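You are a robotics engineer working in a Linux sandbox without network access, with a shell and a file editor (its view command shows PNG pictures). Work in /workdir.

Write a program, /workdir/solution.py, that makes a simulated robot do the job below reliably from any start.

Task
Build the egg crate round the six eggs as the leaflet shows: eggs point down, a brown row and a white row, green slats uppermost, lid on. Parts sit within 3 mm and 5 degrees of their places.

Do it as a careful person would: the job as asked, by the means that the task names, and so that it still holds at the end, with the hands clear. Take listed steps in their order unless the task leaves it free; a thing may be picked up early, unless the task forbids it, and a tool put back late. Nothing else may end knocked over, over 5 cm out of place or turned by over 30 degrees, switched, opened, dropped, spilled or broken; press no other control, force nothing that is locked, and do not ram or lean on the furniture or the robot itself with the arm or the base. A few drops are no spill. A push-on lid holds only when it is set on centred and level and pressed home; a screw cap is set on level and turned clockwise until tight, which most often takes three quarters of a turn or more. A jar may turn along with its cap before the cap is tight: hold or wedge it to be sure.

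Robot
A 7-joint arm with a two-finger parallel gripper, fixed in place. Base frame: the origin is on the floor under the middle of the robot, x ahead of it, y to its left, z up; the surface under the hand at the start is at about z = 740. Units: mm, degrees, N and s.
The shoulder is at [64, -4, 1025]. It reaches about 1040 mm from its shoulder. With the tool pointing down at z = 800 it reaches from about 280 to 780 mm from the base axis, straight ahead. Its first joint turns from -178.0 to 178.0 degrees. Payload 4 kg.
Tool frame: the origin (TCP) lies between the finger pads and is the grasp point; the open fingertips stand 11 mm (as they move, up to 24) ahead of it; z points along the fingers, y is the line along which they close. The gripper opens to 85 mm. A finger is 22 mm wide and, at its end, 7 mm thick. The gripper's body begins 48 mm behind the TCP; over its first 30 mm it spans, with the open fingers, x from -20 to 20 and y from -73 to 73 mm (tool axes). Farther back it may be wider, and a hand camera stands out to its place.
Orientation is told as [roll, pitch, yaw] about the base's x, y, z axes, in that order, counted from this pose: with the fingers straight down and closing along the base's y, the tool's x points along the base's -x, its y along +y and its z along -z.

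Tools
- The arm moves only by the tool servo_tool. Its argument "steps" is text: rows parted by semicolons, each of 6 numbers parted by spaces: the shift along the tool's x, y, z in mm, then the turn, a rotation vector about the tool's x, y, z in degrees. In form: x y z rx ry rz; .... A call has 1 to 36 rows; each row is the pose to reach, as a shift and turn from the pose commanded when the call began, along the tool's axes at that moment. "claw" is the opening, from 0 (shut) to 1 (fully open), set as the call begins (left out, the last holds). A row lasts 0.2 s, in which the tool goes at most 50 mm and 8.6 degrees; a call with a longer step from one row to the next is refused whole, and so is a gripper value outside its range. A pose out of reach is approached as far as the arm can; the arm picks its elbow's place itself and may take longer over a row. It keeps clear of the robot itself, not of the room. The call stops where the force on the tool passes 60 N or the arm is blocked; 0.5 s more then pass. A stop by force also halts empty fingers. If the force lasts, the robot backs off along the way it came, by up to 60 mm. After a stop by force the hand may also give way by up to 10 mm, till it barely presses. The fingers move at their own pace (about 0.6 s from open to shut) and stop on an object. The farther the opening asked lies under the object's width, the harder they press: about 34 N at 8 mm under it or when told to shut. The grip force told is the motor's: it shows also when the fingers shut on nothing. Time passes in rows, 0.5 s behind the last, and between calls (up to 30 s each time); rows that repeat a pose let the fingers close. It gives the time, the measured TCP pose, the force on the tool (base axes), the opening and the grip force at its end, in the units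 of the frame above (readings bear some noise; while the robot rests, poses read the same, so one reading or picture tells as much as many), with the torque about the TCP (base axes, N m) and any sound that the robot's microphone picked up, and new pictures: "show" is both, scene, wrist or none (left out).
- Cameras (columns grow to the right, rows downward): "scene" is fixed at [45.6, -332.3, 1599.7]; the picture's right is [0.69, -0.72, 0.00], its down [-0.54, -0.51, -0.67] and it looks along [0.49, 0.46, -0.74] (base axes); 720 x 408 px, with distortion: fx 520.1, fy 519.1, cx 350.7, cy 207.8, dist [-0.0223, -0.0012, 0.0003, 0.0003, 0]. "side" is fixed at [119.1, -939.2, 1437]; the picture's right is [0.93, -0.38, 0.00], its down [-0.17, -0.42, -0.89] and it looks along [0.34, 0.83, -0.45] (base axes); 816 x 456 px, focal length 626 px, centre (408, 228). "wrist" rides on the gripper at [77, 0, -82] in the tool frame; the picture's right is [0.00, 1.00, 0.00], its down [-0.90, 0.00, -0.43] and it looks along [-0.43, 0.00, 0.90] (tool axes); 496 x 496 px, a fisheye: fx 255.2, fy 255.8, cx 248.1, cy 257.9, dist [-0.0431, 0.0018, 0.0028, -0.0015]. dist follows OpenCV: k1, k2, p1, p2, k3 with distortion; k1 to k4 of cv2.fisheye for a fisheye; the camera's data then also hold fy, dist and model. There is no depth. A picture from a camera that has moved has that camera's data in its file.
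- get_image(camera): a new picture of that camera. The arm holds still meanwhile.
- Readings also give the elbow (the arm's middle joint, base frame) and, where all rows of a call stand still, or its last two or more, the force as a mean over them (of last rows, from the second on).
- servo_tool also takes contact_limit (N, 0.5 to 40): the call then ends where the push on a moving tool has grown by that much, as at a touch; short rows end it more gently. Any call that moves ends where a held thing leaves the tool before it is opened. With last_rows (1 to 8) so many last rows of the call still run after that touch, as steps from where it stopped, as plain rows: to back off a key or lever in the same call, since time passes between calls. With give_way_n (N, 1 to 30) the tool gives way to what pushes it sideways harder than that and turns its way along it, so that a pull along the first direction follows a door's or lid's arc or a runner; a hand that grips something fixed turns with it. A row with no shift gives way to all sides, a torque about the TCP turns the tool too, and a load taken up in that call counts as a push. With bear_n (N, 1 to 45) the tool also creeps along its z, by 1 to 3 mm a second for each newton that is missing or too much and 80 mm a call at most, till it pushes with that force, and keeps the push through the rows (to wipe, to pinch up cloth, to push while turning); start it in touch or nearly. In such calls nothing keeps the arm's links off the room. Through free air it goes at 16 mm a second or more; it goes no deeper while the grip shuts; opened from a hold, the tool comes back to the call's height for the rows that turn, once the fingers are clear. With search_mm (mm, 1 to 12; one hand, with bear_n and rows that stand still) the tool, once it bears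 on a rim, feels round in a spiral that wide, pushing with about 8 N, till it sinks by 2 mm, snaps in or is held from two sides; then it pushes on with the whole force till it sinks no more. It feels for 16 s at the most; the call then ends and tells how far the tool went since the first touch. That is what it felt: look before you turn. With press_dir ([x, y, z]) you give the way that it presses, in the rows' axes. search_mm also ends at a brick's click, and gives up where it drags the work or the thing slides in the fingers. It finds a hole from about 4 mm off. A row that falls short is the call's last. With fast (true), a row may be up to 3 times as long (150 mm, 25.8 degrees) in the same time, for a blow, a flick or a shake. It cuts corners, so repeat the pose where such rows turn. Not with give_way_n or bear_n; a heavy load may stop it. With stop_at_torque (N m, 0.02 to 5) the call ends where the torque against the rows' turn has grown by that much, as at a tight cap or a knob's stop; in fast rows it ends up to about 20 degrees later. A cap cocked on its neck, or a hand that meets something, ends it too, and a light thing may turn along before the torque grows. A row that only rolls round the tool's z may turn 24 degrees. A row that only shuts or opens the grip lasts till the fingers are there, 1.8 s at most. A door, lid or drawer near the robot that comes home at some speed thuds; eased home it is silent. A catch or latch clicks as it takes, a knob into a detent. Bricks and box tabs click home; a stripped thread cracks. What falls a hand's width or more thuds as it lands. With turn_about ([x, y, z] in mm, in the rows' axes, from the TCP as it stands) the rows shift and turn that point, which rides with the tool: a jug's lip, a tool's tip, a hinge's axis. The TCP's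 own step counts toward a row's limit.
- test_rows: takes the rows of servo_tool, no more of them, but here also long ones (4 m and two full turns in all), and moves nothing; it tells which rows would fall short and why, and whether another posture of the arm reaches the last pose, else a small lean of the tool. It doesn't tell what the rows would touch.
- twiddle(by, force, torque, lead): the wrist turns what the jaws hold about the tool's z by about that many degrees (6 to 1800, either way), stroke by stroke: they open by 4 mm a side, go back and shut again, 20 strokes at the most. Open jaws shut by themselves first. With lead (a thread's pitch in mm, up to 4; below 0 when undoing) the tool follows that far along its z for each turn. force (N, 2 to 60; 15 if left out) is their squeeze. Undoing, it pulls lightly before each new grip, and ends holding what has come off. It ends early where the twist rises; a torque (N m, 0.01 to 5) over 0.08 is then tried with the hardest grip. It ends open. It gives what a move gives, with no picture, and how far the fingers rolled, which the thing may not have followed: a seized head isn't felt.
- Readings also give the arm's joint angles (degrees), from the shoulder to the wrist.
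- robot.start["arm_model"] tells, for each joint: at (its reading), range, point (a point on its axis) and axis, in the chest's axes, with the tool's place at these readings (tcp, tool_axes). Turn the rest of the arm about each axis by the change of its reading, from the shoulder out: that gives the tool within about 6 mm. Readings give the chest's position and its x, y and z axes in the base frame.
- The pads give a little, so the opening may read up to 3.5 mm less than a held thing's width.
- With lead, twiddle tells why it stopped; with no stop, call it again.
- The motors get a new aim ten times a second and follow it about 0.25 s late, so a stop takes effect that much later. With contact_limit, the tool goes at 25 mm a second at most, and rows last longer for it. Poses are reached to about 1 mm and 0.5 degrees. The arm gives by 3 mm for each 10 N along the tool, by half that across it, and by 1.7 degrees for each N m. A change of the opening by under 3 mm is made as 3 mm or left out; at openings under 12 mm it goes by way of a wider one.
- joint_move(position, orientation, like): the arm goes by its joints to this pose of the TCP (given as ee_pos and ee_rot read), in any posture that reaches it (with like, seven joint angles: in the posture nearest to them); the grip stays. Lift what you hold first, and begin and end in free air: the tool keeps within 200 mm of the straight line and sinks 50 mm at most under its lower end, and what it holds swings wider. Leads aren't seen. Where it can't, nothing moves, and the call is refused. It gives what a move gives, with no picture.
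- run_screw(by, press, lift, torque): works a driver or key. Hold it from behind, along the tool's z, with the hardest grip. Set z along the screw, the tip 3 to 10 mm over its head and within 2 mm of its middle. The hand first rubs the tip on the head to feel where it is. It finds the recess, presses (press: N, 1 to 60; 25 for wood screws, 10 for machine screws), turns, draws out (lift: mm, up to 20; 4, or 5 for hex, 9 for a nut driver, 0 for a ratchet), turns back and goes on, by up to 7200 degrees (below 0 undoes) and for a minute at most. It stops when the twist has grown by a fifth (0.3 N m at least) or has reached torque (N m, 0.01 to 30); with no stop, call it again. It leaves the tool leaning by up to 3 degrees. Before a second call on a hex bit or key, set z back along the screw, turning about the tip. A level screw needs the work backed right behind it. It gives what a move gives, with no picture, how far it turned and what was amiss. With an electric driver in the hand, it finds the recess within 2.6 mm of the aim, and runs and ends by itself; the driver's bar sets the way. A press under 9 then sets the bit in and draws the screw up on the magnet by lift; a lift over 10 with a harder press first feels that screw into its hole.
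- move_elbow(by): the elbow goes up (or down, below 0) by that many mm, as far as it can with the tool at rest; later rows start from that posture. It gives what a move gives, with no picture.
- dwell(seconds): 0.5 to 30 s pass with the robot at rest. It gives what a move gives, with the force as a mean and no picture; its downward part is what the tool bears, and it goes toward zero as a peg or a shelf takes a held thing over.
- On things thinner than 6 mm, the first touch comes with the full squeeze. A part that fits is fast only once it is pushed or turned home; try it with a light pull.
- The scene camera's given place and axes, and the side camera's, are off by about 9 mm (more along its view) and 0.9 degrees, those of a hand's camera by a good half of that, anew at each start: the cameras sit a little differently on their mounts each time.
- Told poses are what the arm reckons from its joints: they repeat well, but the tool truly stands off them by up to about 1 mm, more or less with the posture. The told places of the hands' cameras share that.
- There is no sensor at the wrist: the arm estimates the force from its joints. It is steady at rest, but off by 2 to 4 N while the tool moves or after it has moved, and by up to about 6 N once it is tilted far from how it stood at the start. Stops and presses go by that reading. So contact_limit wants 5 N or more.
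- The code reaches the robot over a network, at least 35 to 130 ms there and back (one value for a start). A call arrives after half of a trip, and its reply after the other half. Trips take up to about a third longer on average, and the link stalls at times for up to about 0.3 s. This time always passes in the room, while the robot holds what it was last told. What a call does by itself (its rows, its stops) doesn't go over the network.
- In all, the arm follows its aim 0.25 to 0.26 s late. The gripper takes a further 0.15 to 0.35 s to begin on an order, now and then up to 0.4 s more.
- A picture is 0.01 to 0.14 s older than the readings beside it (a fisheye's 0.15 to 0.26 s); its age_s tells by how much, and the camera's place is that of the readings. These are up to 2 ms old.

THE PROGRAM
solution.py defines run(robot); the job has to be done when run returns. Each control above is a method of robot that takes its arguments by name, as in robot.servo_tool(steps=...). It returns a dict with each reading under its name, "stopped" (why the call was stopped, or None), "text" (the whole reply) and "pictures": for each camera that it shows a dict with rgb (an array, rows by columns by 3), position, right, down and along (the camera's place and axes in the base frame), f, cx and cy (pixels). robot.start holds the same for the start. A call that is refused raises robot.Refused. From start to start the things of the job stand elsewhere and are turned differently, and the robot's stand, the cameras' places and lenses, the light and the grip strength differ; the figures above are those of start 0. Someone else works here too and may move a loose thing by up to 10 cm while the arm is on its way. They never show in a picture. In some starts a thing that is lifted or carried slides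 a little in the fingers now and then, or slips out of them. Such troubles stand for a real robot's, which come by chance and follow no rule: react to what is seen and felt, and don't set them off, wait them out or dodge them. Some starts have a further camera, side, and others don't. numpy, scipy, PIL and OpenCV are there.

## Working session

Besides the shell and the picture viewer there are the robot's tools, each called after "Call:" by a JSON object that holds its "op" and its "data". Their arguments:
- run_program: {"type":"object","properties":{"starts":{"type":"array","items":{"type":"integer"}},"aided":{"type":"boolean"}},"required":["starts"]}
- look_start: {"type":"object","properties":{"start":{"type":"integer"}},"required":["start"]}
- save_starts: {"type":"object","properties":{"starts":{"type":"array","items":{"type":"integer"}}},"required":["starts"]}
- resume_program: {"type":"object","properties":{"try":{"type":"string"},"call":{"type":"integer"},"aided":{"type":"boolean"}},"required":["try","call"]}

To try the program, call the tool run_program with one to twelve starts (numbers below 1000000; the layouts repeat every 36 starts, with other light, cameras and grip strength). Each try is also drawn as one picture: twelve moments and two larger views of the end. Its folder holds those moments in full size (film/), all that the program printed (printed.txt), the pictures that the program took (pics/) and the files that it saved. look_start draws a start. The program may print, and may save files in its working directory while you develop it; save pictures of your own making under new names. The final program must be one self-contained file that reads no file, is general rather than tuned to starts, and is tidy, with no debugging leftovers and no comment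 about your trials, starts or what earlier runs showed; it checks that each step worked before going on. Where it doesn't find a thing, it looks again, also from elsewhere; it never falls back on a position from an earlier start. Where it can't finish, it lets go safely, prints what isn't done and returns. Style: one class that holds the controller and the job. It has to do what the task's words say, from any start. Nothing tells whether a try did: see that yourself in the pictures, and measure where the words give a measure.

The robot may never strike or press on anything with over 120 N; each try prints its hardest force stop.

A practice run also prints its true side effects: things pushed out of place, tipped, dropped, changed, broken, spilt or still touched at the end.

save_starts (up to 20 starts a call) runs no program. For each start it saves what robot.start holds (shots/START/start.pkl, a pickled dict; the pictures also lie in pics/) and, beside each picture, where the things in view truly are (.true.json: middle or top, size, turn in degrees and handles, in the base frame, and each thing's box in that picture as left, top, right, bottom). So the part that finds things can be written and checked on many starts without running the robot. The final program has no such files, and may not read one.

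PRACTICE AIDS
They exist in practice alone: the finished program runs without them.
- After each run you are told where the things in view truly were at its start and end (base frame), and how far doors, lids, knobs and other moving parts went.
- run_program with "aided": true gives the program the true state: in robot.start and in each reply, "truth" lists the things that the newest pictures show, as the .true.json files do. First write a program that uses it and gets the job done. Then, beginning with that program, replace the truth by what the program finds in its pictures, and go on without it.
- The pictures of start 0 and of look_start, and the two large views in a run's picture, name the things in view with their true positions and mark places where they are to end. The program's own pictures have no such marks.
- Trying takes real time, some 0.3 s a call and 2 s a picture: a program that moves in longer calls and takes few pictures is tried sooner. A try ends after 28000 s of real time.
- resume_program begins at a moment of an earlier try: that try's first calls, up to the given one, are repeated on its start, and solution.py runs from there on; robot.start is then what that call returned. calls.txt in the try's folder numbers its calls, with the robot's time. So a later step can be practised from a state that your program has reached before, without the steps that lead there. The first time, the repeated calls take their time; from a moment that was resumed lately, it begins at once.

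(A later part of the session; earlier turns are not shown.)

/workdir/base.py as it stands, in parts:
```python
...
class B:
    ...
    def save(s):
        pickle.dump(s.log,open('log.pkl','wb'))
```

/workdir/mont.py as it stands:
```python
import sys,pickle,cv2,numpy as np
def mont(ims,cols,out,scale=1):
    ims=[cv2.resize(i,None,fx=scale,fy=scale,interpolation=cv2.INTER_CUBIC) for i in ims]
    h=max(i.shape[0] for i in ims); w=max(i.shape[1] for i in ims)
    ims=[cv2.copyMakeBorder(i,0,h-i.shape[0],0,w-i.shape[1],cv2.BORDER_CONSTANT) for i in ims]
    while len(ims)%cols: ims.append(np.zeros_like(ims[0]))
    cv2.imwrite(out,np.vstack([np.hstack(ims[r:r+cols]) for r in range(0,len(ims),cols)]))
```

Call:
{"op": "run_program", "data": {"starts": [0]}}

```text
start 0: the program ran to its end; ended at 134 s after 132 calls; force stops 0; side effects: none; picture: runs/005_start0/film.png
truly, at the start (base frame, mm): egg crate frame middle [651.0, 237.0, 786.0], turned -87.0 degrees; long slat middle [541.0, 463.0, 763.0], turned -88.0 degrees; short slat middle [548.0, 38.0, 763.0], turned -86.0 degrees; long slat middle [585.0, 464.0, 763.0], turned -88.0 degrees; short slat middle [592.0, 41.0, 763.0], turned -86.0 degrees; long slat middle [629.0, 465.0, 763.0], turned -88.0 degrees; short slat middle [636.0, 44.0, 763.0], turned -86.0 degrees; long slat middle [673.0, 467.0, 763.0], turned -88.0 degrees; short slat middle [680.0, 47.0, 763.0], turned -86.0 degrees; long divider middle [716.0, 468.0, 762.0], turned -88.0 degrees; cross divider middle [724.0, 51.0, 762.0], turned -86.0 degrees; cross divider middle [768.0, 54.0, 762.0], turned -86.0 degrees; brown egg middle [502.0, -154.0, 776.0], turned -61.0 degrees; brown egg middle [568.0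, -117.0, 776.0], turned -61.0 degrees; brown egg middle [635.0, -80.0, 776.0], turned -61.0 degrees; white egg middle [540.0, -221.0, 776.0], turned -61.0 degrees
truly, at the end (base frame, mm): egg crate frame middle [570.0, 217.0, 786.0], turned -88.0 degrees; long slat middle [541.0, 463.0, 763.0], turned -88.0 degrees; short slat middle [548.0, 38.0, 763.0], turned -86.0 degrees; long slat middle [585.0, 464.0, 763.0], turned -88.0 degrees; short slat middle [592.0, 41.0, 763.0], turned -86.0 degrees; long slat middle [629.0, 465.0, 763.0], turned -88.0 degrees; short slat middle [636.0, 44.0, 763.0], turned -86.0 degrees; long slat middle [673.0, 467.0, 763.0], turned -88.0 degrees; short slat middle [680.0, 47.0, 763.0], turned -86.0 degrees; long divider middle [716.0, 468.0, 762.0], turned -88.0 degrees; cross divider middle [724.0, 51.0, 762.0], turned -86.0 degrees; cross divider middle [768.0, 54.0, 762.0], turned -86.0 degrees; brown egg middle [502.0, -154.0, 776.0], turned -61.0 degrees; brown egg middle [568.0, -117.0, 776.0], turned -61.0 degrees; brown egg middle [635.0, -80.0, 776.0], turned -61.0 degrees; white egg middle [540.0, -221.0, 776.0], turned -61.0 degrees
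go [650.  237.8 880. ] [-90.   0.   0.] t 123.5 err [-0.2 -0.1 -0.8] [-0.1  0.  -0.1] F [-0.7, 0.3, 0.0] T [-0.25, -0.1, 0.07] w 0.0 27.5 None [21 53 -2 54  2 73 67]
go [650.  238.2 880. ] [-90.   0.   0.] t 124.3 err [-0.2 -0.5 -0.9] [-0.1  0.  -0.1] F [-0.6, 0.1, 0.0] T [-0.24, -0.1, 0.05] w 0.0 27.4 None [21 53 -2 54  2 73 67]
go [650.  238.6 880. ] [-90.   0.   0.] t 125.0 err [-0.5  0.6 -0.7] [-0.1  0.  -0.1] F [-0.1, -0.4, -1.0] T [-0.19, 0.02, 0.01] w 0.0 27.5 None [21 53 -2 54  2 73 67]
go [650.  238.2 880. ] [-90.   0.   0.] t 125.8 err [-0.2 -0.6 -1. ] [-0.1  0.  -0.1] F [-0.2, -0.9, -0.5] T [-0.05, -0.02, 0.12] w 0.0 27.0 None [21 53 -2 54  2 73 67]
go [650.  237.8 880. ] [-90.   0.   0.] t 126.5 err [-0.3  0.  -0.8] [-0.1  0.  -0.1] F [-0.2, -0.8, -0.4] T [-0.05, -0.01, 0.1] w 0.0 26.8 None [21 53 -2 54  2 73 67]
go [650.  237.4 880. ] [-90.   0.   0.] t 127.3 err [-0.3  0.3 -0.9] [-0.1  0.  -0.1] F [0.0, -0.9, -0.4] T [-0.06, 0.03, 0.09] w 0.0 27.1 None [21 53 -2 54  2 73 67]
go [650. 237. 880.] [-90.   0.   0.] t 128.0 err [-0.3  0.7 -0.9] [-0.1  0.  -0.1] F [-0.2, -0.9, -0.5] T [-0.07, 0.01, 0.09] w 0.0 27.4 None [21 53 -2 54  2 73 67]
go [650.  237.  880.4] [-90.   0.   0.] t 128.8 err [-0.3 -0.9 -0.2] [-0.1  0.  -0.1] F [-1.0, 0.0, -0.8] T [-0.14, -0.13, 0.14] w 0.0 27.2 None [21 53 -2 54  2 73 67]
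go [650.  237.  880.8] [-90.   0.   0.] t 129.5 err [-0.3 -0.8 -0.8] [-0.1  0.  -0.1] F [-0.9, 0.0, -0.9] T [-0.18, -0.1, 0.17] w 0.0 27.6 None [21 53 -2 54  2 73 67]
go [650.  237.  881.2] [-90.   0.   0.] t 130.3 err [-0.3 -0.8 -1.2] [-0.1  0.  -0.1] F [-1.1, 0.1, -0.7] T [-0.16, -0.15, 0.15] w 0.0 26.5 None [21 53 -2 54  2 73 67]
go [650.  237.  881.6] [-90.   0.   0.] t 131.0 err [-0.3 -0.7 -0.3] [-0.1  0.  -0.1] F [-0.4, 0.8, -0.1] T [-0.19, 0.0, 0.18] w 0.0 27.4 None [21 53 -2 54  2 74 67]
go [650.  237.  881.2] [-90.   0.   0.] t 131.8 err [-0.3 -0.7  0.1] [-0.1  0.  -0.1] F [-0.6, 0.7, -0.1] T [-0.2, -0.01, 0.15] w 0.0 27.1 None [21 53 -2 54  2 74 67]
go [650.  237.  880.8] [-90.   0.   0.] t 132.5 err [-0.2 -0.8 -0.6] [-0.1  0.  -0.1] F [-0.5, 0.6, 0.2] T [-0.23, 0.01, 0.11] w 0.0 27.1 None [21 53 -2 54  2 73 67]
go [650.  237.  880.4] [-90.   0.   0.] t 133.3 err [-0.2 -0.8 -0.1] [-0.1  0.  -0.1] F [-0.4, 0.5, -0.1] T [-0.19, 0.04, 0.11] w 0.0 26.6 None [21 53 -2 54  2 73 67]
go [650. 237. 880.] [-90.   0.   0.] t 134.0 err [-0.3 -0.6 -0.6] [-0.1  0.  -0.1] F [-0.8, 0.6, 0.0] T [-0.2, 0.01, 0.05] w 0.0 27.6 None [21 53 -2 54  2 73 67]
```

```bash
cd /workdir; d=$(ls -d runs/* | tail -1); echo $d; tail -n +25 $d/printed.txt | cut -c1-170
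```

```text
runs/005_start0
go [650. 237. 900.] [  0. -20.   0.] t 46.4 err [ 0.2 -0.1 -0.2] [-0.   0.2  0.1] F [-0.7, -0.9, -0.6] T [0.16, -0.17, 0.11] w 0.0 27.2 None [ 20  40  -9  80  22  44 140]
go [600. 237. 870.] [  0. -30.   0.] t 47.9 err [0.  0.6 0.2] [0.1 0.  0.1] F [-0.8, 0.0, 1.2] T [-0.1, 0.16, 0.06] w 0.0 27.3 None [ 36  35   7 103  35  20 118]
go [640. 170. 870.] [  0. -30.   0.] t 49.3 err [-0.1  0.6 -0.5] [0.1 0.1 0. ] F [-0.9, 0.7, 0.3] T [-0.17, 0.11, -0.06] w 0.0 27.5 None [ 22  35   1 102  35  18 127]
go [640. 300. 870.] [  0. -30.   0.] t 51.1 err [ 0.   0.1 -0.5] [0.1 0.1 0. ] F [-0.5, -0.2, -1.0] T [-0.01, 0.03, 0.09] w 0.0 27.4 None [ 36  42   1  88  34  29 118]
go [560. 465. 880.] [  0. -20.   0.] t 53.1 err [-0.4  0.5 -0.5] [-0.1 -0.1  0.2] F [-0.9, -1.3, -0.1] T [0.1, -0.16, 0.07] w 0.0 27.4 None [ 47  50  -6  64  24  56 118]
go [540. 465. 830.] [  0. -35.   0.] t 54.7 err [-0.4 -0.4 -0.6] [ 0.  -0.1  0. ] F [0.1, 0.4, -0.8] T [-0.05, -0.03, -0.14] w 0.0 26.9 None [66 50 16 83 33 32 97]
go [700. 465. 830.] [  0. -25.   0.] t 56.6 err [-0.5  0.   0.1] [ 0.2 -0.1 -0.1] F [0.1, 0.1, -0.4] T [-0.16, 0.02, 0.14] w 0.0 27.1 None [ 42  66  -3  39  23  57 128]
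go [730. 465. 830.] [  0. -35.   0.] t 57.9 err [-0.8  0.6  0.4] [-0.1  0.1  0.2] F [-0.2, -0.8, -0.7] T [0.05, 0.07, 0.06] w 0.0 27.4 None [ 44  66   3  45  29  46 121]
go [600. 440. 880.] [0. 0. 0.] t 59.9 err [-0.3  0.3  0.3] [ 0.2 -0.1  0. ] F [-0.6, -0.4, -1.4] T [-0.09, -0.01, -0.09] w 0.0 27.0 None [ 36  66 -13  27  12  88 138]
go [600. 440. 880.] [-90.  10.   0.] t 63.3 err [-0.2 -0.2  0.1] [ 0. -0. -0.] F [-0.6, -1.6, 0.6] T [0.13, -0.05, 0.2] w 0.0 27.2 None [34 58 -4 44 -5 72 55]
go [541. 463. 820.] [-88.   0.   0.] t 64.9 err [-0.4  0.2 -0.2] [ 0.1  0.  -0.2] F [0.2, -0.1, 0.7] T [-0.06, 0.08, 0.1] w 0.0 27.4 None [44 61  0 47  0 72 48]
go [629. 465. 830.] [-88.  25.   0.] t 66.9 err [0.1 0.4 0.3] [-0.2  0.1 -0.1] F [0.1, -0.7, -0.4] T [0.17, 0.25, 0.05] w 0.0 27.2 None [ 25  63 -14  48 -11  58  66]
go [690. 445. 850.] [-88.  35.   0.] t 69.0 err [-0.4  1.3 -0.2] [0.1 0.  0. ] F [-0.4, -0.4, 1.0] T [-0.08, 0.0, -0.03] w 0.0 27.5 None [ 17  69 -20  38 -16  62  75]
go [560. 560. 880.] [-90.  30.   0.] t 71.8 err [0.2 0.2 0.2] [ 0.2  0.1 -0. ] F [-0.1, -0.9, 0.3] T [0.05, 0.07, 0.15] w 0.0 27.7 None [ 33  57 -16  54 -13  51  58]
go [560. 640. 850.] [-90.  45.   0.] t 73.4 err [ 0.2 -0.3  0.2] [ 0.1 -0.1  0.1] F [-0.7, -1.0, 2.5] T [-0.13, 0.13, -0.07] w 0.0 26.9 None [ 30  66 -25  54 -22  36  69]
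go [560. 640. 880.] [-135.   30.    0.] t 75.6 err [-0.4  0.1 -0.1] [-0.1  0.2 -0.1] F [-0.3, -0.1, -0.3] T [-0.05, 0.15, 0.14] w 0.0 27.7 None [ 65  61  33  50 -33  46  
go [500. 560. 880.] [-180.   10.  -15.] t 77.8 err [14.7 19.8 -0.3] [ 4.4 -4.9 12.7] F [0.4, 0.2, 0.6] T [-0.02, 0.15, -0.04] w 0.0 26.9 None [ 61  77  52   2 -33  99 -45
time_s: 77.8
ee_pos: [514.7, 579.8, 879.7]
ee_rot: [11.0, 15.3, -168.2]
ft_force: [0.4, 0.2, 0.6]
torque: [-0.02, 0.15, -0.04]
grip_width: 0.0
grasp_force: 26.9
joint angles: [60.7, 77.0, 52.1, 2.3, -32.8, 98.9, -45.2]
elbow: [268.1, 355.0, 1114.2]
out of reach, approached as far as the arm can: row 6 (row 6: joint 4 at its end (1 is at the shoulder); short by 11.0 mm and 6.0 degrees)
joints allow a turn about the tool's z of: [130.0, -220.0]
chest position: [0.1, -0.1, 1024.8]
chest axes: [[1.0, 0.0, 0.0], [0.0, 1.0, 0.0], [0.0, 0.0, 1.0]]
go [500. 400. 900.] [-180.    0.    0.] t 80.4 err [-0.6  0.   0.1] [-0.  -0.1 -0.1] F [0.1, 2.0, -1.5] T [-0.46, 0.08, 0.17] w 0.0 27.0 None [ 64  51  47  66 -36  76 -20
go [600.  45. 900.] [-180.    0.    0.] t 83.4 err [-1.2  0.1 -0.8] [ 0.  -0.1 -0. ] F [-1.8, -0.3, 0.9] T [-0.07, -0.16, 0.05] w 0.0 27.4 None [ 30  44  47  80 -33  70  
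go [600.  45. 830.] [-180.    0.    0.] t 84.8 err [-0.8 -0.6 -0.8] [-0.  -0.1 -0.1] F [-0.5, -0.5, -0.8] T [-0.02, 0.06, 0.1] w 0.0 27.3 None [ 28  49  43  85 -37  61  2
go [660.  45. 860.] [-90.   0.   0.] t 88.2 err [-0.6 -0.5 -1. ] [-0.1  0.  -0.1] F [0.1, -0.6, -0.4] T [-0.09, 0.07, 0.05] w 0.0 27.4 None [ 15  50  23  67 -19  67  98]
go [724.  20. 820.] [-86.   0.   0.] t 89.5 err [-0.7 -0.2 -0.5] [ 0.1  0.  -0.1] F [-1.4, 1.1, 0.6] T [-0.21, -0.13, 0.08] w 0.0 27.2 None [  9  61  21  49 -19  72 101]
go [768.  54. 810.] [-86.   0.   0.] t 91.0 err [-0.7 -0.1 -0.9] [ 0.1  0.  -0.1] F [-2.3, -0.8, -0.4] T [-0.02, -0.36, 0.09] w 0.0 27.3 None [  8  71  20  27 -20  83  95
go [660.  45. 860.] [-90.   0.   0.] t 92.4 err [-1.1 -0.3 -0.5] [-0.  -0.2 -0.1] F [0.2, 0.0, -1.2] T [-0.13, 0.08, -0.03] w 0.0 27.2 None [ 15  50  22  67 -18  66  98]
go [660.  45. 860.] [0. 0. 0.] t 95.7 err [-0.6  0.2 -0.8] [ 0.1 -0.  -0.2] F [-2.0, -0.3, -1.2] T [-0.09, -0.3, 0.24] w 0.0 27.6 None [  2  49  -4  66   3  65 174]
go [720.  45. 820.] [  0. -25.   0.] t 97.5 err [-0.5  0.  -0.5] [0.2 0.  0.1] F [0.1, 0.1, 0.2] T [-0.07, 0.11, 0.1] w 0.0 27.2 None [ -1  47 -10  87  23  23 157]
go [540.  45. 830.] [  0. -35.   0.] t 99.5 err [-1.2  0.4  0. ] [ 0.1 -0.  -0.2] F [-0.8, -0.2, -0.1] T [0.15, -0.07, 0.06] w 0.0 27.8 None [ 26  32  24 133  22 -20 148]
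go [540.  45. 900.] [0. 0. 0.] t 101.6 err [-0.8 -0.1 -0.4] [ 0.1  0.1 -0.2] F [-1.4, -1.0, -0.6] T [0.04, -0.12, 0.17] w 0.0 27.7 None [-12  35 -27  91  18  58 159]
go [ 590. -150.  900.] [-90.   0.   0.] t 104.9 err [-0.9  0.  -1. ] [0.1 0.1 0. ] F [-1.8, 0.1, 0.1] T [-0.13, -0.23, 0.09] w 0.0 27.6 None [-17  40  -2  77   2  64 105]
go [ 590. -150.  860.] [-90.   0.   0.] t 106.1 err [-0.8  0.8 -0.6] [-0.   0.1 -0. ] F [-1.3, 0.5, -1.9] T [-0.16, -0.17, 0.14] w 0.0 27.3 None [-17  42  -3  80   2  58 
go [ 590. -150.  860.] [-180.    0.    0.] t 109.5 err [-0.2  0.  -1. ] [ 0.2  0.  -0. ] F [-0.7, -0.6, 0.3] T [0.06, -0.07, 0.2] w 0.0 27.4 None [ -5  43  20  80 -16  60
go [ 568. -117.  850.] [-180.  -20.    0.] t 111.1 err [-1.   0.2 -0.2] [ 0.1 -0.1 -0. ] F [-0.5, -0.8, 1.1] T [0.02, 0.0, 0.14] w 0.0 27.3 None [ -1  54  22  62 -12  85 
go [ 568. -117.  900.] [-180.    0.    0.] t 112.7 err [-1.1  0.2 -0.6] [ 0.   0.2 -0. ] F [0.9, -0.5, -0.9] T [-0.05, 0.08, 0.22] w 0.0 27.2 None [ -1  37  21  84 -14  6
go [650. 237. 880.] [-90.   0.   0.] t 116.0 err [-0.5 -0.1 -0.3] [-0.1  0.  -0.1] F [0.0, -1.2, 0.3] T [0.02, 0.12, 0.09] w 0.0 27.8 None [21 53 -2 54  2 73 67]
go [650.4 237.  880. ] [-90.   0.   0.] t 116.8 err [-1.  -0.2  0. ] [-0.1  0.  -0.1] F [0.1, -1.0, 0.4] T [0.0, 0.11, 0.05] w 0.0 27.5 None [21 53 -2 54  2 73 67]
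go [650.8 237.  880. ] [-90.   0.   0.] t 117.5 err [-0.5 -0.2 -1.1] [-0.1  0.1 -0.1] F [-1.8, -0.3, -0.5] T [-0.17, -0.23, 0.09] w 0.0 27.6 None [21 53 -2 54  2 73 67]
go [651.2 237.  880. ] [-90.   0.   0.] t 118.3 err [-0.9  0.1 -0.9] [-0.1  0.  -0.1] F [-1.8, -0.2, 0.0] T [-0.22, -0.22, 0.07] w 0.0 27.3 None [21 53 -2 54  2 73 67]
go [651.6 237.  880. ] [-90.   0.   0.] t 119.0 err [ 0.5 -0.1 -0.4] [-0.1  0.  -0.1] F [0.4, 1.1, 0.3] T [-0.38, 0.08, 0.07] w 0.0 27.5 None [21 53 -2 53  2 74 67]
go [651.2 237.  880. ] [-90.   0.   0.] t 119.8 err [-0.7  0.1 -0.7] [-0.1  0.  -0.1] F [-0.3, 0.6, 0.1] T [-0.39, -0.01, 0.07] w 0.0 27.3 None [21 53 -2 54  2 73 67]
go [650.8 237.  880. ] [-90.   0.   0.] t 120.5 err [-0.3  0.1 -0.6] [-0.1  0.  -0.1] F [-0.5, 0.2, 0.2] T [-0.3, -0.06, 0.09] w 0.0 26.9 None [21 53 -2 54  2 73 67]
go [650.4 237.  880. ] [-90.   0.   0.] t 121.3 err [ 0.1  0.1 -0.7] [-0.1  0.  -0.1] F [-0.5, 0.4, 0.2] T [-0.36, -0.07, 0.07] w 0.0 27.4 None [21 53 -2 54  2 73 67]
go [650. 237. 880.] [-90.   0.   0.] t 122.0 err [ 0.5  0.1 -0.6] [-0.1  0.  -0.1] F [-0.1, 0.4, 0.1] T [-0.36, -0.02, 0.07] w 0.0 27.2 None [21 53 -2 54  2 73 67]
go [650.  237.4 880. ] [-90.   0.   0.] t 122.8 err [-0.3  0.4 -1. ] [-0.1  0.  -0.1] F [-0.7, 0.3, -0.1] T [-0.25, -0.11, 0.06] w 0.0 27.1 None [21 53 -2 54  2 73 67]
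go [650.  237.8 880. ] [-90.   0.   0.] t 123.5 err [-0.2 -0.1 -0.8] [-0.1  0.  -0.1] F [-0.7, 0.3, 0.0] T [-0.25, -0.1, 0.07] w 0.0 27.5 None [21 53 -2 54  2 73 67]
go [650.  238.2 880. ] [-90.   0.   0.] t 124.3 err [-0.2 -0.5 -0.9] [-0.1  0.  -0.1] F [-0.6, 0.1, 0.0] T [-0.24, -0.1, 0.05] w 0.0 27.4 None [21 53 -2 54  2 73 67]
go [650.  238.6 880. ] [-90.   0.   0.] t 125.0 err [-0.5  0.6 -0.7] [-0.1  0.  -0.1] F [-0.1, -0.4, -1.0] T [-0.19, 0.02, 0.01] w 0.0 27.5 None [21 53 -2 54  2 73 67]
go [650.  238.2 880. ] [-90.   0.   0.] t 125.8 err [-0.2 -0.6 -1. ] [-0.1  0.  -0.1] F [-0.2, -0.9, -0.5] T [-0.05, -0.02, 0.12] w 0.0 27.0 None [21 53 -2 54  2 73 67]
go [650.  237.8 880. ] [-90.   0.   0.] t 126.5 err [-0.3  0.  -0.8] [-0.1  0.  -0.1] F [-0.2, -0.8, -0.4] T [-0.05, -0.01, 0.1] w 0.0 26.8 None [21 53 -2 54  2 73 67]
go [650.  237.4 880. ] [-90.   0.   0.] t 127.3 err [-0.3  0.3 -0.9] [-0.1  0.  -0.1] F [0.0, -0.9, -0.4] T [-0.06, 0.03, 0.09] w 0.0 27.1 None [21 53 -2 54  2 73 67]
go [650. 237. 880.] [-90.   0.   0.] t 128.0 err [-0.3  0.7 -0.9] [-0.1  0.  -0.1] F [-0.2, -0.9, -0.5] T [-0.07, 0.01, 0.09] w 0.0 27.4 None [21 53 -2 54  2 73 67]
go [650.  237.  880.4] [-90.   0.   0.] t 128.8 err [-0.3 -0.9 -0.2] [-0.1  0.  -0.1] F [-1.0, 0.0, -0.8] T [-0.14, -0.13, 0.14] w 0.0 27.2 None [21 53 -2 54  2 73 67]
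go [650.  237.  880.8] [-90.   0.   0.] t 129.5 err [-0.3 -0.8 -0.8] [-0.1  0.  -0.1] F [-0.9, 0.0, -0.9] T [-0.18, -0.1, 0.17] w 0.0 27.6 None [21 53 -2 54  2 73 67]
go [650.  237.  881.2] [-90.   0.   0.] t 130.3 err [-0.3 -0.8 -1.2] [-0.1  0.  -0.1] F [-1.1, 0.1, -0.7] T [-0.16, -0.15, 0.15] w 0.0 26.5 None [21 53 -2 54  2 73 67]
go [650.  237.  881.6] [-90.   0.   0.] t 131.0 err [-0.3 -0.7 -0.3] [-0.1  0.  -0.1] F [-0.4, 0.8, -0.1] T [-0.19, 0.0, 0.18] w 0.0 27.4 None [21 53 -2 54  2 74 67]
go [650.  237.  881.2] [-90.   0.   0.] t 131.8 err [-0.3 -0.7  0.1] [-0.1  0.  -0.1] F [-0.6, 0.7, -0.1] T [-0.2, -0.01, 0.15] w 0.0 27.1 None [21 53 -2 54  2 74 67]
go [650.  237.  880.8] [-90.   0.   0.] t 132.5 err [-0.2 -0.8 -0.6] [-0.1  0.  -0.1] F [-0.5, 0.6, 0.2] T [-0.23, 0.01, 0.11] w 0.0 27.1 None [21 53 -2 54  2 73 67]
go [650.  237.  880.4] [-90.   0.   0.] t 133.3 err [-0.2 -0.8 -0.1] [-0.1  0.  -0.1] F [-0.4, 0.5, -0.1] T [-0.19, 0.04, 0.11] w 0.0 26.6 None [21 53 -2 54  2 73 67]
go [650. 237. 880.] [-90.   0.   0.] t 134.0 err [-0.3 -0.6 -0.6] [-0.1  0.  -0.1] F [-0.8, 0.6, 0.0] T [-0.2, 0.01, 0.05] w 0.0 27.6 None [21 53 -2 54  2 73 67]
```

```bash
cd /workdir; python3 -c "
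from mont import *
L=pickle.load(open('runs/005_start0/log.pkl','rb'))
ims=[np.ascontiguousarray(l['pic']['rgb'][::-1,::-1,::-1]) for l in L]
for i,im in enumerate(ims): cv2.putText(im,str(i),(5,25),0,0.8,(0,255,255),2)
print(len(ims))
mont(ims[:24],6,'v/a.png',0.6); mont(ims[24:],6,'v/b.png',0.6)
"
```

```text
50
```

View /workdir/v/a.png

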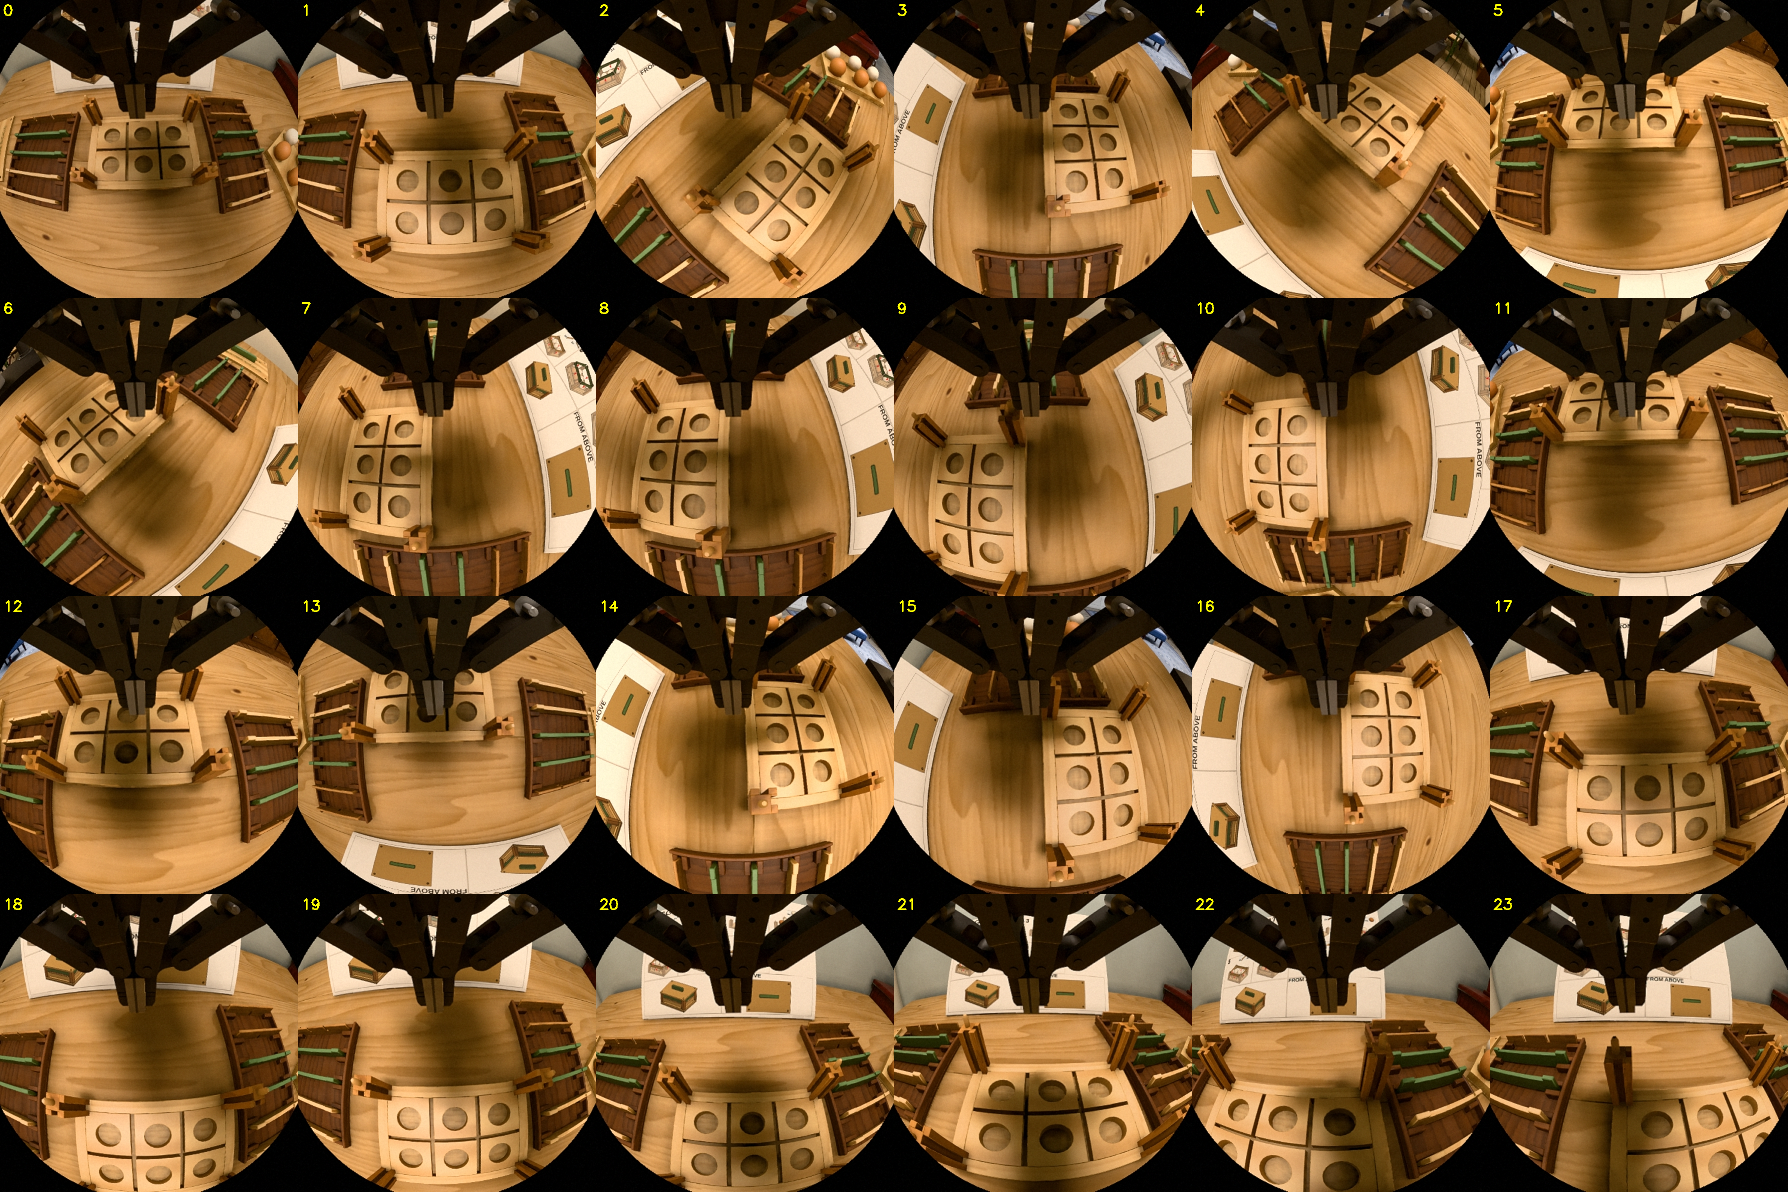

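View /workdir/v/b.png

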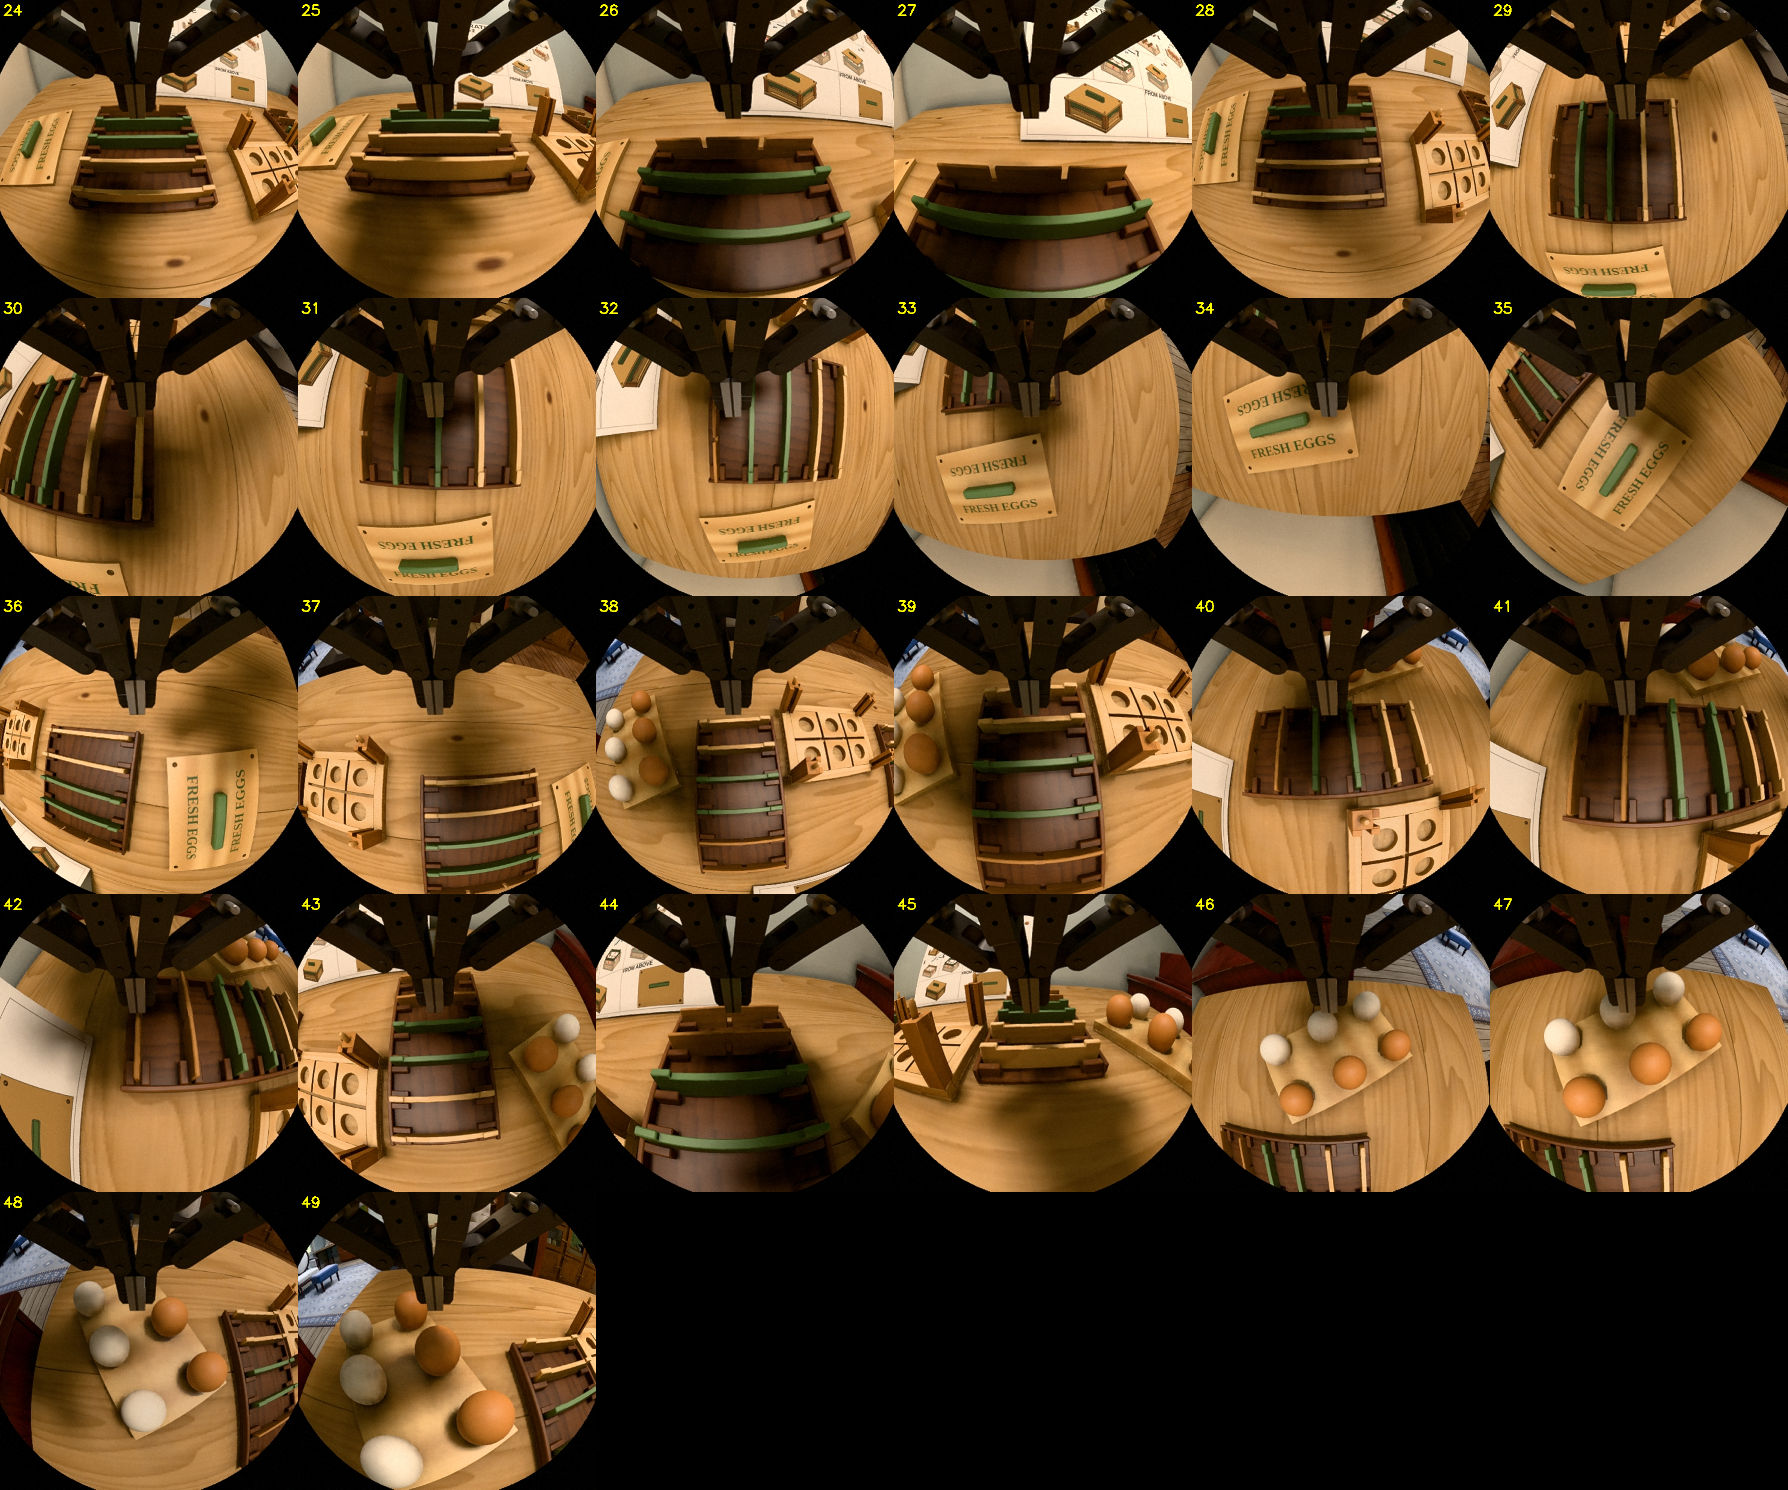

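```bash
cd /workdir; cat > cam.py <<'E'
import numpy as np, cv2, pickle
from scipy.spatial.transform import Rotation as Rot
from scipy.optimize import least_squares
from scipy.ndimage import map_coordinates
from mont import mont
R0=np.diag([-1.,1,-1])
def rot(rpy): return Rot.from_euler('xyz',rpy,degrees=True).as_matrix()@R0
class Cam:
    def __init__(s,pic,m=None,d=None):
        s.pic=pic; s.rgb=pic['rgb']
        A=np.array([pic['right'],pic['down'],pic['along']],float).T
        u,_,v=np.linalg.svd(A); s.A0=u@v; s.c0=np.array(pic['position'],float)
        s.k=np.array(pic.get('dist',[0]*5)); s.f=np.array([pic['f'],pic.get('fy',pic['f'])]); s.pp=np.array([pic['cx'],pic['cy']])
        s.fish=pic.get('model')=='fisheye'
        s.set(m,d)
    def set(s,m=None,d=None):
        m=np.zeros(6) if m is None else m
        s.c=s.c0+s.A0@m[:3]; s.A=s.A0@Rot.from_rotvec(m[3:6],degrees=True).as_matrix()
        if d is not None:
            s.c=s.c+d[:3]; s.A=Rot.from_rotvec(d[3:6],degrees=True).as_matrix()@s.A
        return s
    def proj(s,P):
        q=(np.asarray(P,float)-s.c)@s.A
        if s.fish:
            r=np.hypot(q[...,0],q[...,1])+1e-9; t=np.arctan2(r,q[...,2]); t2=t*t; k=s.k
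            td=t*(1+t2*(k[0]+t2*(k[1]+t2*(k[2]+t2*k[3]))))
            return q[...,:2]*(td/r)[...,None]*s.f+s.pp
        x=q[...,:2]/q[...,2:]; r2=(x*x).sum(-1,keepdims=True)
        return x*(1+s.k[0]*r2+s.k[1]*r2*r2)*s.f+s.pp
    def ray(s,uv):
        x=(np.asarray(uv,float)-s.pp)/s.f; td=np.linalg.norm(x,axis=-1)+1e-9; t=td.copy(); k=s.k
        if s.fish:
            for _ in range(8):
                t2=t*t; t=td/(1+t2*(k[0]+t2*(k[1]+t2*(k[2]+t2*k[3]))))
            q=np.concatenate([x*(np.sin(t)/td)[...,None],np.cos(t)[...,None]],-1)
        else:
            for _ in range(8): t=td/(1+k[0]*t*t+k[1]*t**4)
            q=np.concatenate([x*(t/td)[...,None],np.ones_like(t)[...,None]],-1); q/=np.linalg.norm(q,axis=-1,keepdims=True)
        return q@s.A.T
    def onz(s,uv,z):
        r=s.ray(uv); return s.c+r*((z-s.c[2])/r[...,2])[...,None]
    def rect(s,o,ex,ey,xr,yr,res,interp=cv2.INTER_CUBIC):
        xs=np.arange(xr[0],xr[1],res); ys=np.arange(yr[0],yr[1],res)
        P=np.array(o,float)+xs[None,:,None]*np.array(ex,float)+ys[:,None,None]*np.array(ey,float)
        uv=s.proj(P).astype(np.float32)
        return cv2.remap(s.rgb,uv[...,0],uv[...,1],interp)
def rz(a): return Rot.from_euler('z',a,degrees=True).as_matrix()
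def grid(im,xr,yr,res,step=10,lab=2):
    im=np.ascontiguousarray(im[...,::-1]); ov=im.copy()
    for x in np.arange(np.ceil(xr[0]/step)*step,xr[1],step):
        u=int(round((x-xr[0])/res)); cv2.line(ov,(u,0),(u,im.shape[0]),(255,255,0),1)
        if round(x/step)%lab==0: cv2.putText(im,f'{x:g}',(u+2,12),0,0.4,(255,255,255),1); cv2.putText(ov,f'{x:g}',(u+2,12),0,0.4,(255,255,255),1)
    for y in np.arange(np.ceil(yr[0]/step)*step,yr[1],step):
        u=int(round((y-yr[0])/res)); cv2.line(ov,(0,u),(im.shape[1],u),(255,255,0),1)
        if round(y/step)%lab==0: cv2.putText(im,f'{y:g}',(2,u-2),0,0.4,(255,255,255),1); cv2.putText(ov,f'{y:g}',(2,u-2),0,0.4,(255,255,255),1)
    return cv2.addWeighted(im,0.7,ov,0.3,0)
E
cat > cal1.py <<'E'
from cam import *
L=pickle.load(open('runs/005_start0/log.pkl','rb'))
C=[Cam(l['pic']) for l in L]
def edge(cam,P,T,w=4,sign=0):
    g=cv2.GaussianBlur(np.log(cam.rgb.astype(np.float32).sum(2)+20),(0,0),0.6)
    uv=cam.proj(P); t=cam.proj(P+T*0.3)-uv; t/=np.linalg.norm(t,axis=1,keepdims=True); n=np.c_[t[:,1],-t[:,0]]
    s=np.arange(-w-.5,w+.51,0.25)
    pr=0
    for a in (-1,0,1):
        q=uv[:,None]+n[:,None]*s[None,:,None]+a*t[:,None]
        pr=pr+map_coordinates(g,[q[...,1],q[...,0]],order=1,mode='nearest')/3
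    d=pr[:,4:]-pr[:,:-4]; ss=s[2:-2]
    d=np.abs(d) if sign==0 else d*sign
    i=d[:,1:-1].argmax(1)+1; k=np.arange(len(i))
    a,b,c=d[k,i-1],d[k,i],d[k,i+1]
    off=ss[i]+0.25*np.clip(0.5*(a-c)/(a-2*b+c-1e-9),-1,1)
    q=uv+n*off[:,None]
    ok=(b>0.04)&(np.linalg.norm(q-cam.pp,axis=1)<265)&(q>3).all(1)&(q<492).all(1)&(q[:,1]<300)
    return q,n,ok
ang=np.linspace(0,2*np.pi,32,endpoint=False)
def model(g):
    x,y,yaw,z,r,px,py=g
    P=np.concatenate([np.c_[i*px+r*np.cos(ang),j*py/2+r*np.sin(ang),0*ang] for i in(-1,0,1) for j in(-1,1)])
    T=np.tile(np.c_[-np.sin(ang),np.cos(ang),0*ang],(6,1))
    return P@rz(yaw).T+[x,y,z],T@rz(yaw).T
idx=list(range(1,24))
x=np.r_[np.zeros(6),570,217,-88,754,16,56,56,np.zeros(6*len(idx))]
for it,w in enumerate((12,10,8,6,4,3,2,2)):
    P,T=model(x[6:13])
    obs=[edge(C[i].set(x[:6],x[13+6*k:19+6*k]),P,T,w,sign=0) for k,i in enumerate(idx)]
    def res(x):
        P,_=model(x[6:13]); r=[]
        for k,i in enumerate(idx):
            q,n,ok=obs[k]; r.append((((C[i].set(x[:6],x[13+6*k:19+6*k]).proj(P)-q)*n).sum(1))[ok])
        return np.r_[np.concatenate(r),x[:3]/5,x[3:6]/.5,(x[13:].reshape(-1,6)/np.array([.3,.3,.3,.05,.05,.05])*(3 if it<4 else 1)).ravel()]
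    o=least_squares(res,x,loss='cauchy',f_scale=max(w/4,0.5),max_nfev=8); x=o.x
    print(np.round(x[:13],2),np.median(np.abs(o.fun)),len(o.fun))
print(np.round(x[13:].reshape(-1,6),2))
np.save('cal0.npy',x)
P,T=model(x[6:13]); ims=[]
for k,i in enumerate(idx):
    if i not in(1,3,12,15,17,21): continue
    im=cv2.resize(C[i].rgb[...,::-1],None,fx=1.3,fy=1.3)
    for u in C[i].proj(P): cv2.circle(im,tuple(np.round((u+.5)*1.3-.5).astype(int)),0,(255,255,0),-1)
    ims.append(im)
mont(ims,3,'v/a.png')
E
time python3 cal1.py
```

```text
[  4.44  -5.4    3.65  -1.37  -1.64  -2.15 570.86 215.04 -87.14 753.21
  19.17  55.23  55.49] 3.6018029700853074 3610
[ 11.54 -10.56   5.84  -2.3   -3.48  -3.51 571.5  215.31 -86.66 753.64
  20.86  54.76  53.99] 3.5516575125274654 3684
[ 16.29  -9.63   2.18  -2.14  -4.72  -2.7  569.81 217.59 -87.66 754.99
  22.09  55.65  54.56] 3.2418891003751913 3608
[ 1.9030e+01 -8.5200e+00  6.0000e-02 -1.7800e+00 -5.5500e+00 -4.2000e-01
  5.6711e+02  2.2128e+02 -9.0000e+01  7.5311e+02  2.3310e+01  5.7980e+01
  5.5780e+01] 2.5927808347065318 3322
[ 1.7100e+01 -6.3600e+00 -3.0300e+00 -1.1800e+00 -5.1000e+00  4.0000e-02
  5.6554e+02  2.2159e+02 -9.0480e+01  7.5133e+02  2.4250e+01  6.0000e+01
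  5.7190e+01] 1.6947665892138577 2964
[ 1.5520e+01 -5.1500e+00 -1.4800e+00 -6.0000e-01 -4.7700e+00  5.5000e-01
  5.6557e+02  2.2212e+02 -9.0860e+01  7.5016e+02  2.4450e+01  6.0300e+01
  5.7100e+01] 1.429359068780367 2771
[ 1.3980e+01 -4.9500e+00  1.9500e+00 -2.6000e-01 -4.4600e+00  9.3000e-01
  5.6661e+02  2.2250e+02 -9.1230e+01  7.4976e+02  2.4260e+01  5.9680e+01
  5.6530e+01] 1.1181276317356073 2550
[ 1.2720e+01 -5.0800e+00  4.2300e+00 -3.0000e-02 -4.2500e+00  1.3200e+00
  5.6682e+02  2.2298e+02 -9.1610e+01  7.5006e+02  2.4040e+01  5.9160e+01
  5.5890e+01] 1.1435231897370761 2571
[[-6.660e+00 -2.000e-02 -5.650e+00 -0.000e+00 -0.000e+00 -0.000e+00]
 [-2.330e+00  5.940e+00 -3.000e-02  0.000e+00  0.000e+00  0.000e+00]
 [ 1.000e-02 -5.310e+00  3.200e-01  0.000e+00  0.000e+00 -0.000e+00]
 [-9.840e+00  5.000e-02  9.370e+00  0.000e+00 -1.300e+00 -0.000e+00]
 [-8.270e+00  2.000e-02  1.000e-02  0.000e+00  0.000e+00 -0.000e+00]
 [-2.200e+00 -1.460e+00 -4.000e-02 -0.000e+00 -0.000e+00 -0.000e+00]
 [ 4.700e-01  9.570e+00  5.000e-02  1.000e-02 -0.000e+00  0.000e+00]
 [ 1.830e+00  9.590e+00  2.000e-02  0.000e+00 -0.000e+00  0.000e+00]
 [ 5.560e+00  1.000e-02 -9.000e-01 -0.000e+00 -0.000e+00 -0.000e+00]
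 [ 2.820e+00  3.000e-02  3.000e-02  0.000e+00  7.200e-01 -1.790e+00]
 [-5.800e+00 -6.000e-02  3.000e-02 -1.000e-02  0.000e+00 -0.000e+00]
 [-1.051e+01  7.790e+00 -0.000e+00 -0.000e+00 -0.000e+00 -0.000e+00]
 [ 1.000e-02 -2.000e-02 -2.000e-02 -0.000e+00 -0.000e+00 -0.000e+00]
 [-7.300e-01 -4.310e+00  9.200e-01  0.000e+00  0.000e+00 -0.000e+00]
 [ 1.000e-02 -6.000e-02  1.877e+01 -1.000e-02 -1.020e+00  0.000e+00]
 [ 8.740e+00  2.660e+00  2.122e+01  0.000e+00  0.000e+00  0.000e+00]
 [ 4.160e+00  5.610e+00  1.731e+01 -2.060e+00  0.000e+00 -0.000e+00]
 [ 1.000e-02 -6.000e-02 -5.650e+00 -1.000e-02 -0.000e+00  0.000e+00]
 [-7.000e-02 -6.900e-01 -6.460e+00  3.400e-01  1.000e-02 -0.000e+00]
 [-2.550e+00  5.600e-01 -2.960e+00  0.000e+00  0.000e+00  0.000e+00]
 [ 1.400e-01  1.806e+01  0.000e+00 -5.500e+00 -1.000e-02 -0.000e+00]
 [-9.690e+00 -4.860e+00 -2.000e-02 -0.000e+00  0.000e+00  1.000e-02]
 [-5.000e-02  2.790e+00 -4.000e-02 -0.000e+00  1.000e-02  0.000e+00]]
real	0m11.103s
user	0m19.258s
sys	0m0.120s
```

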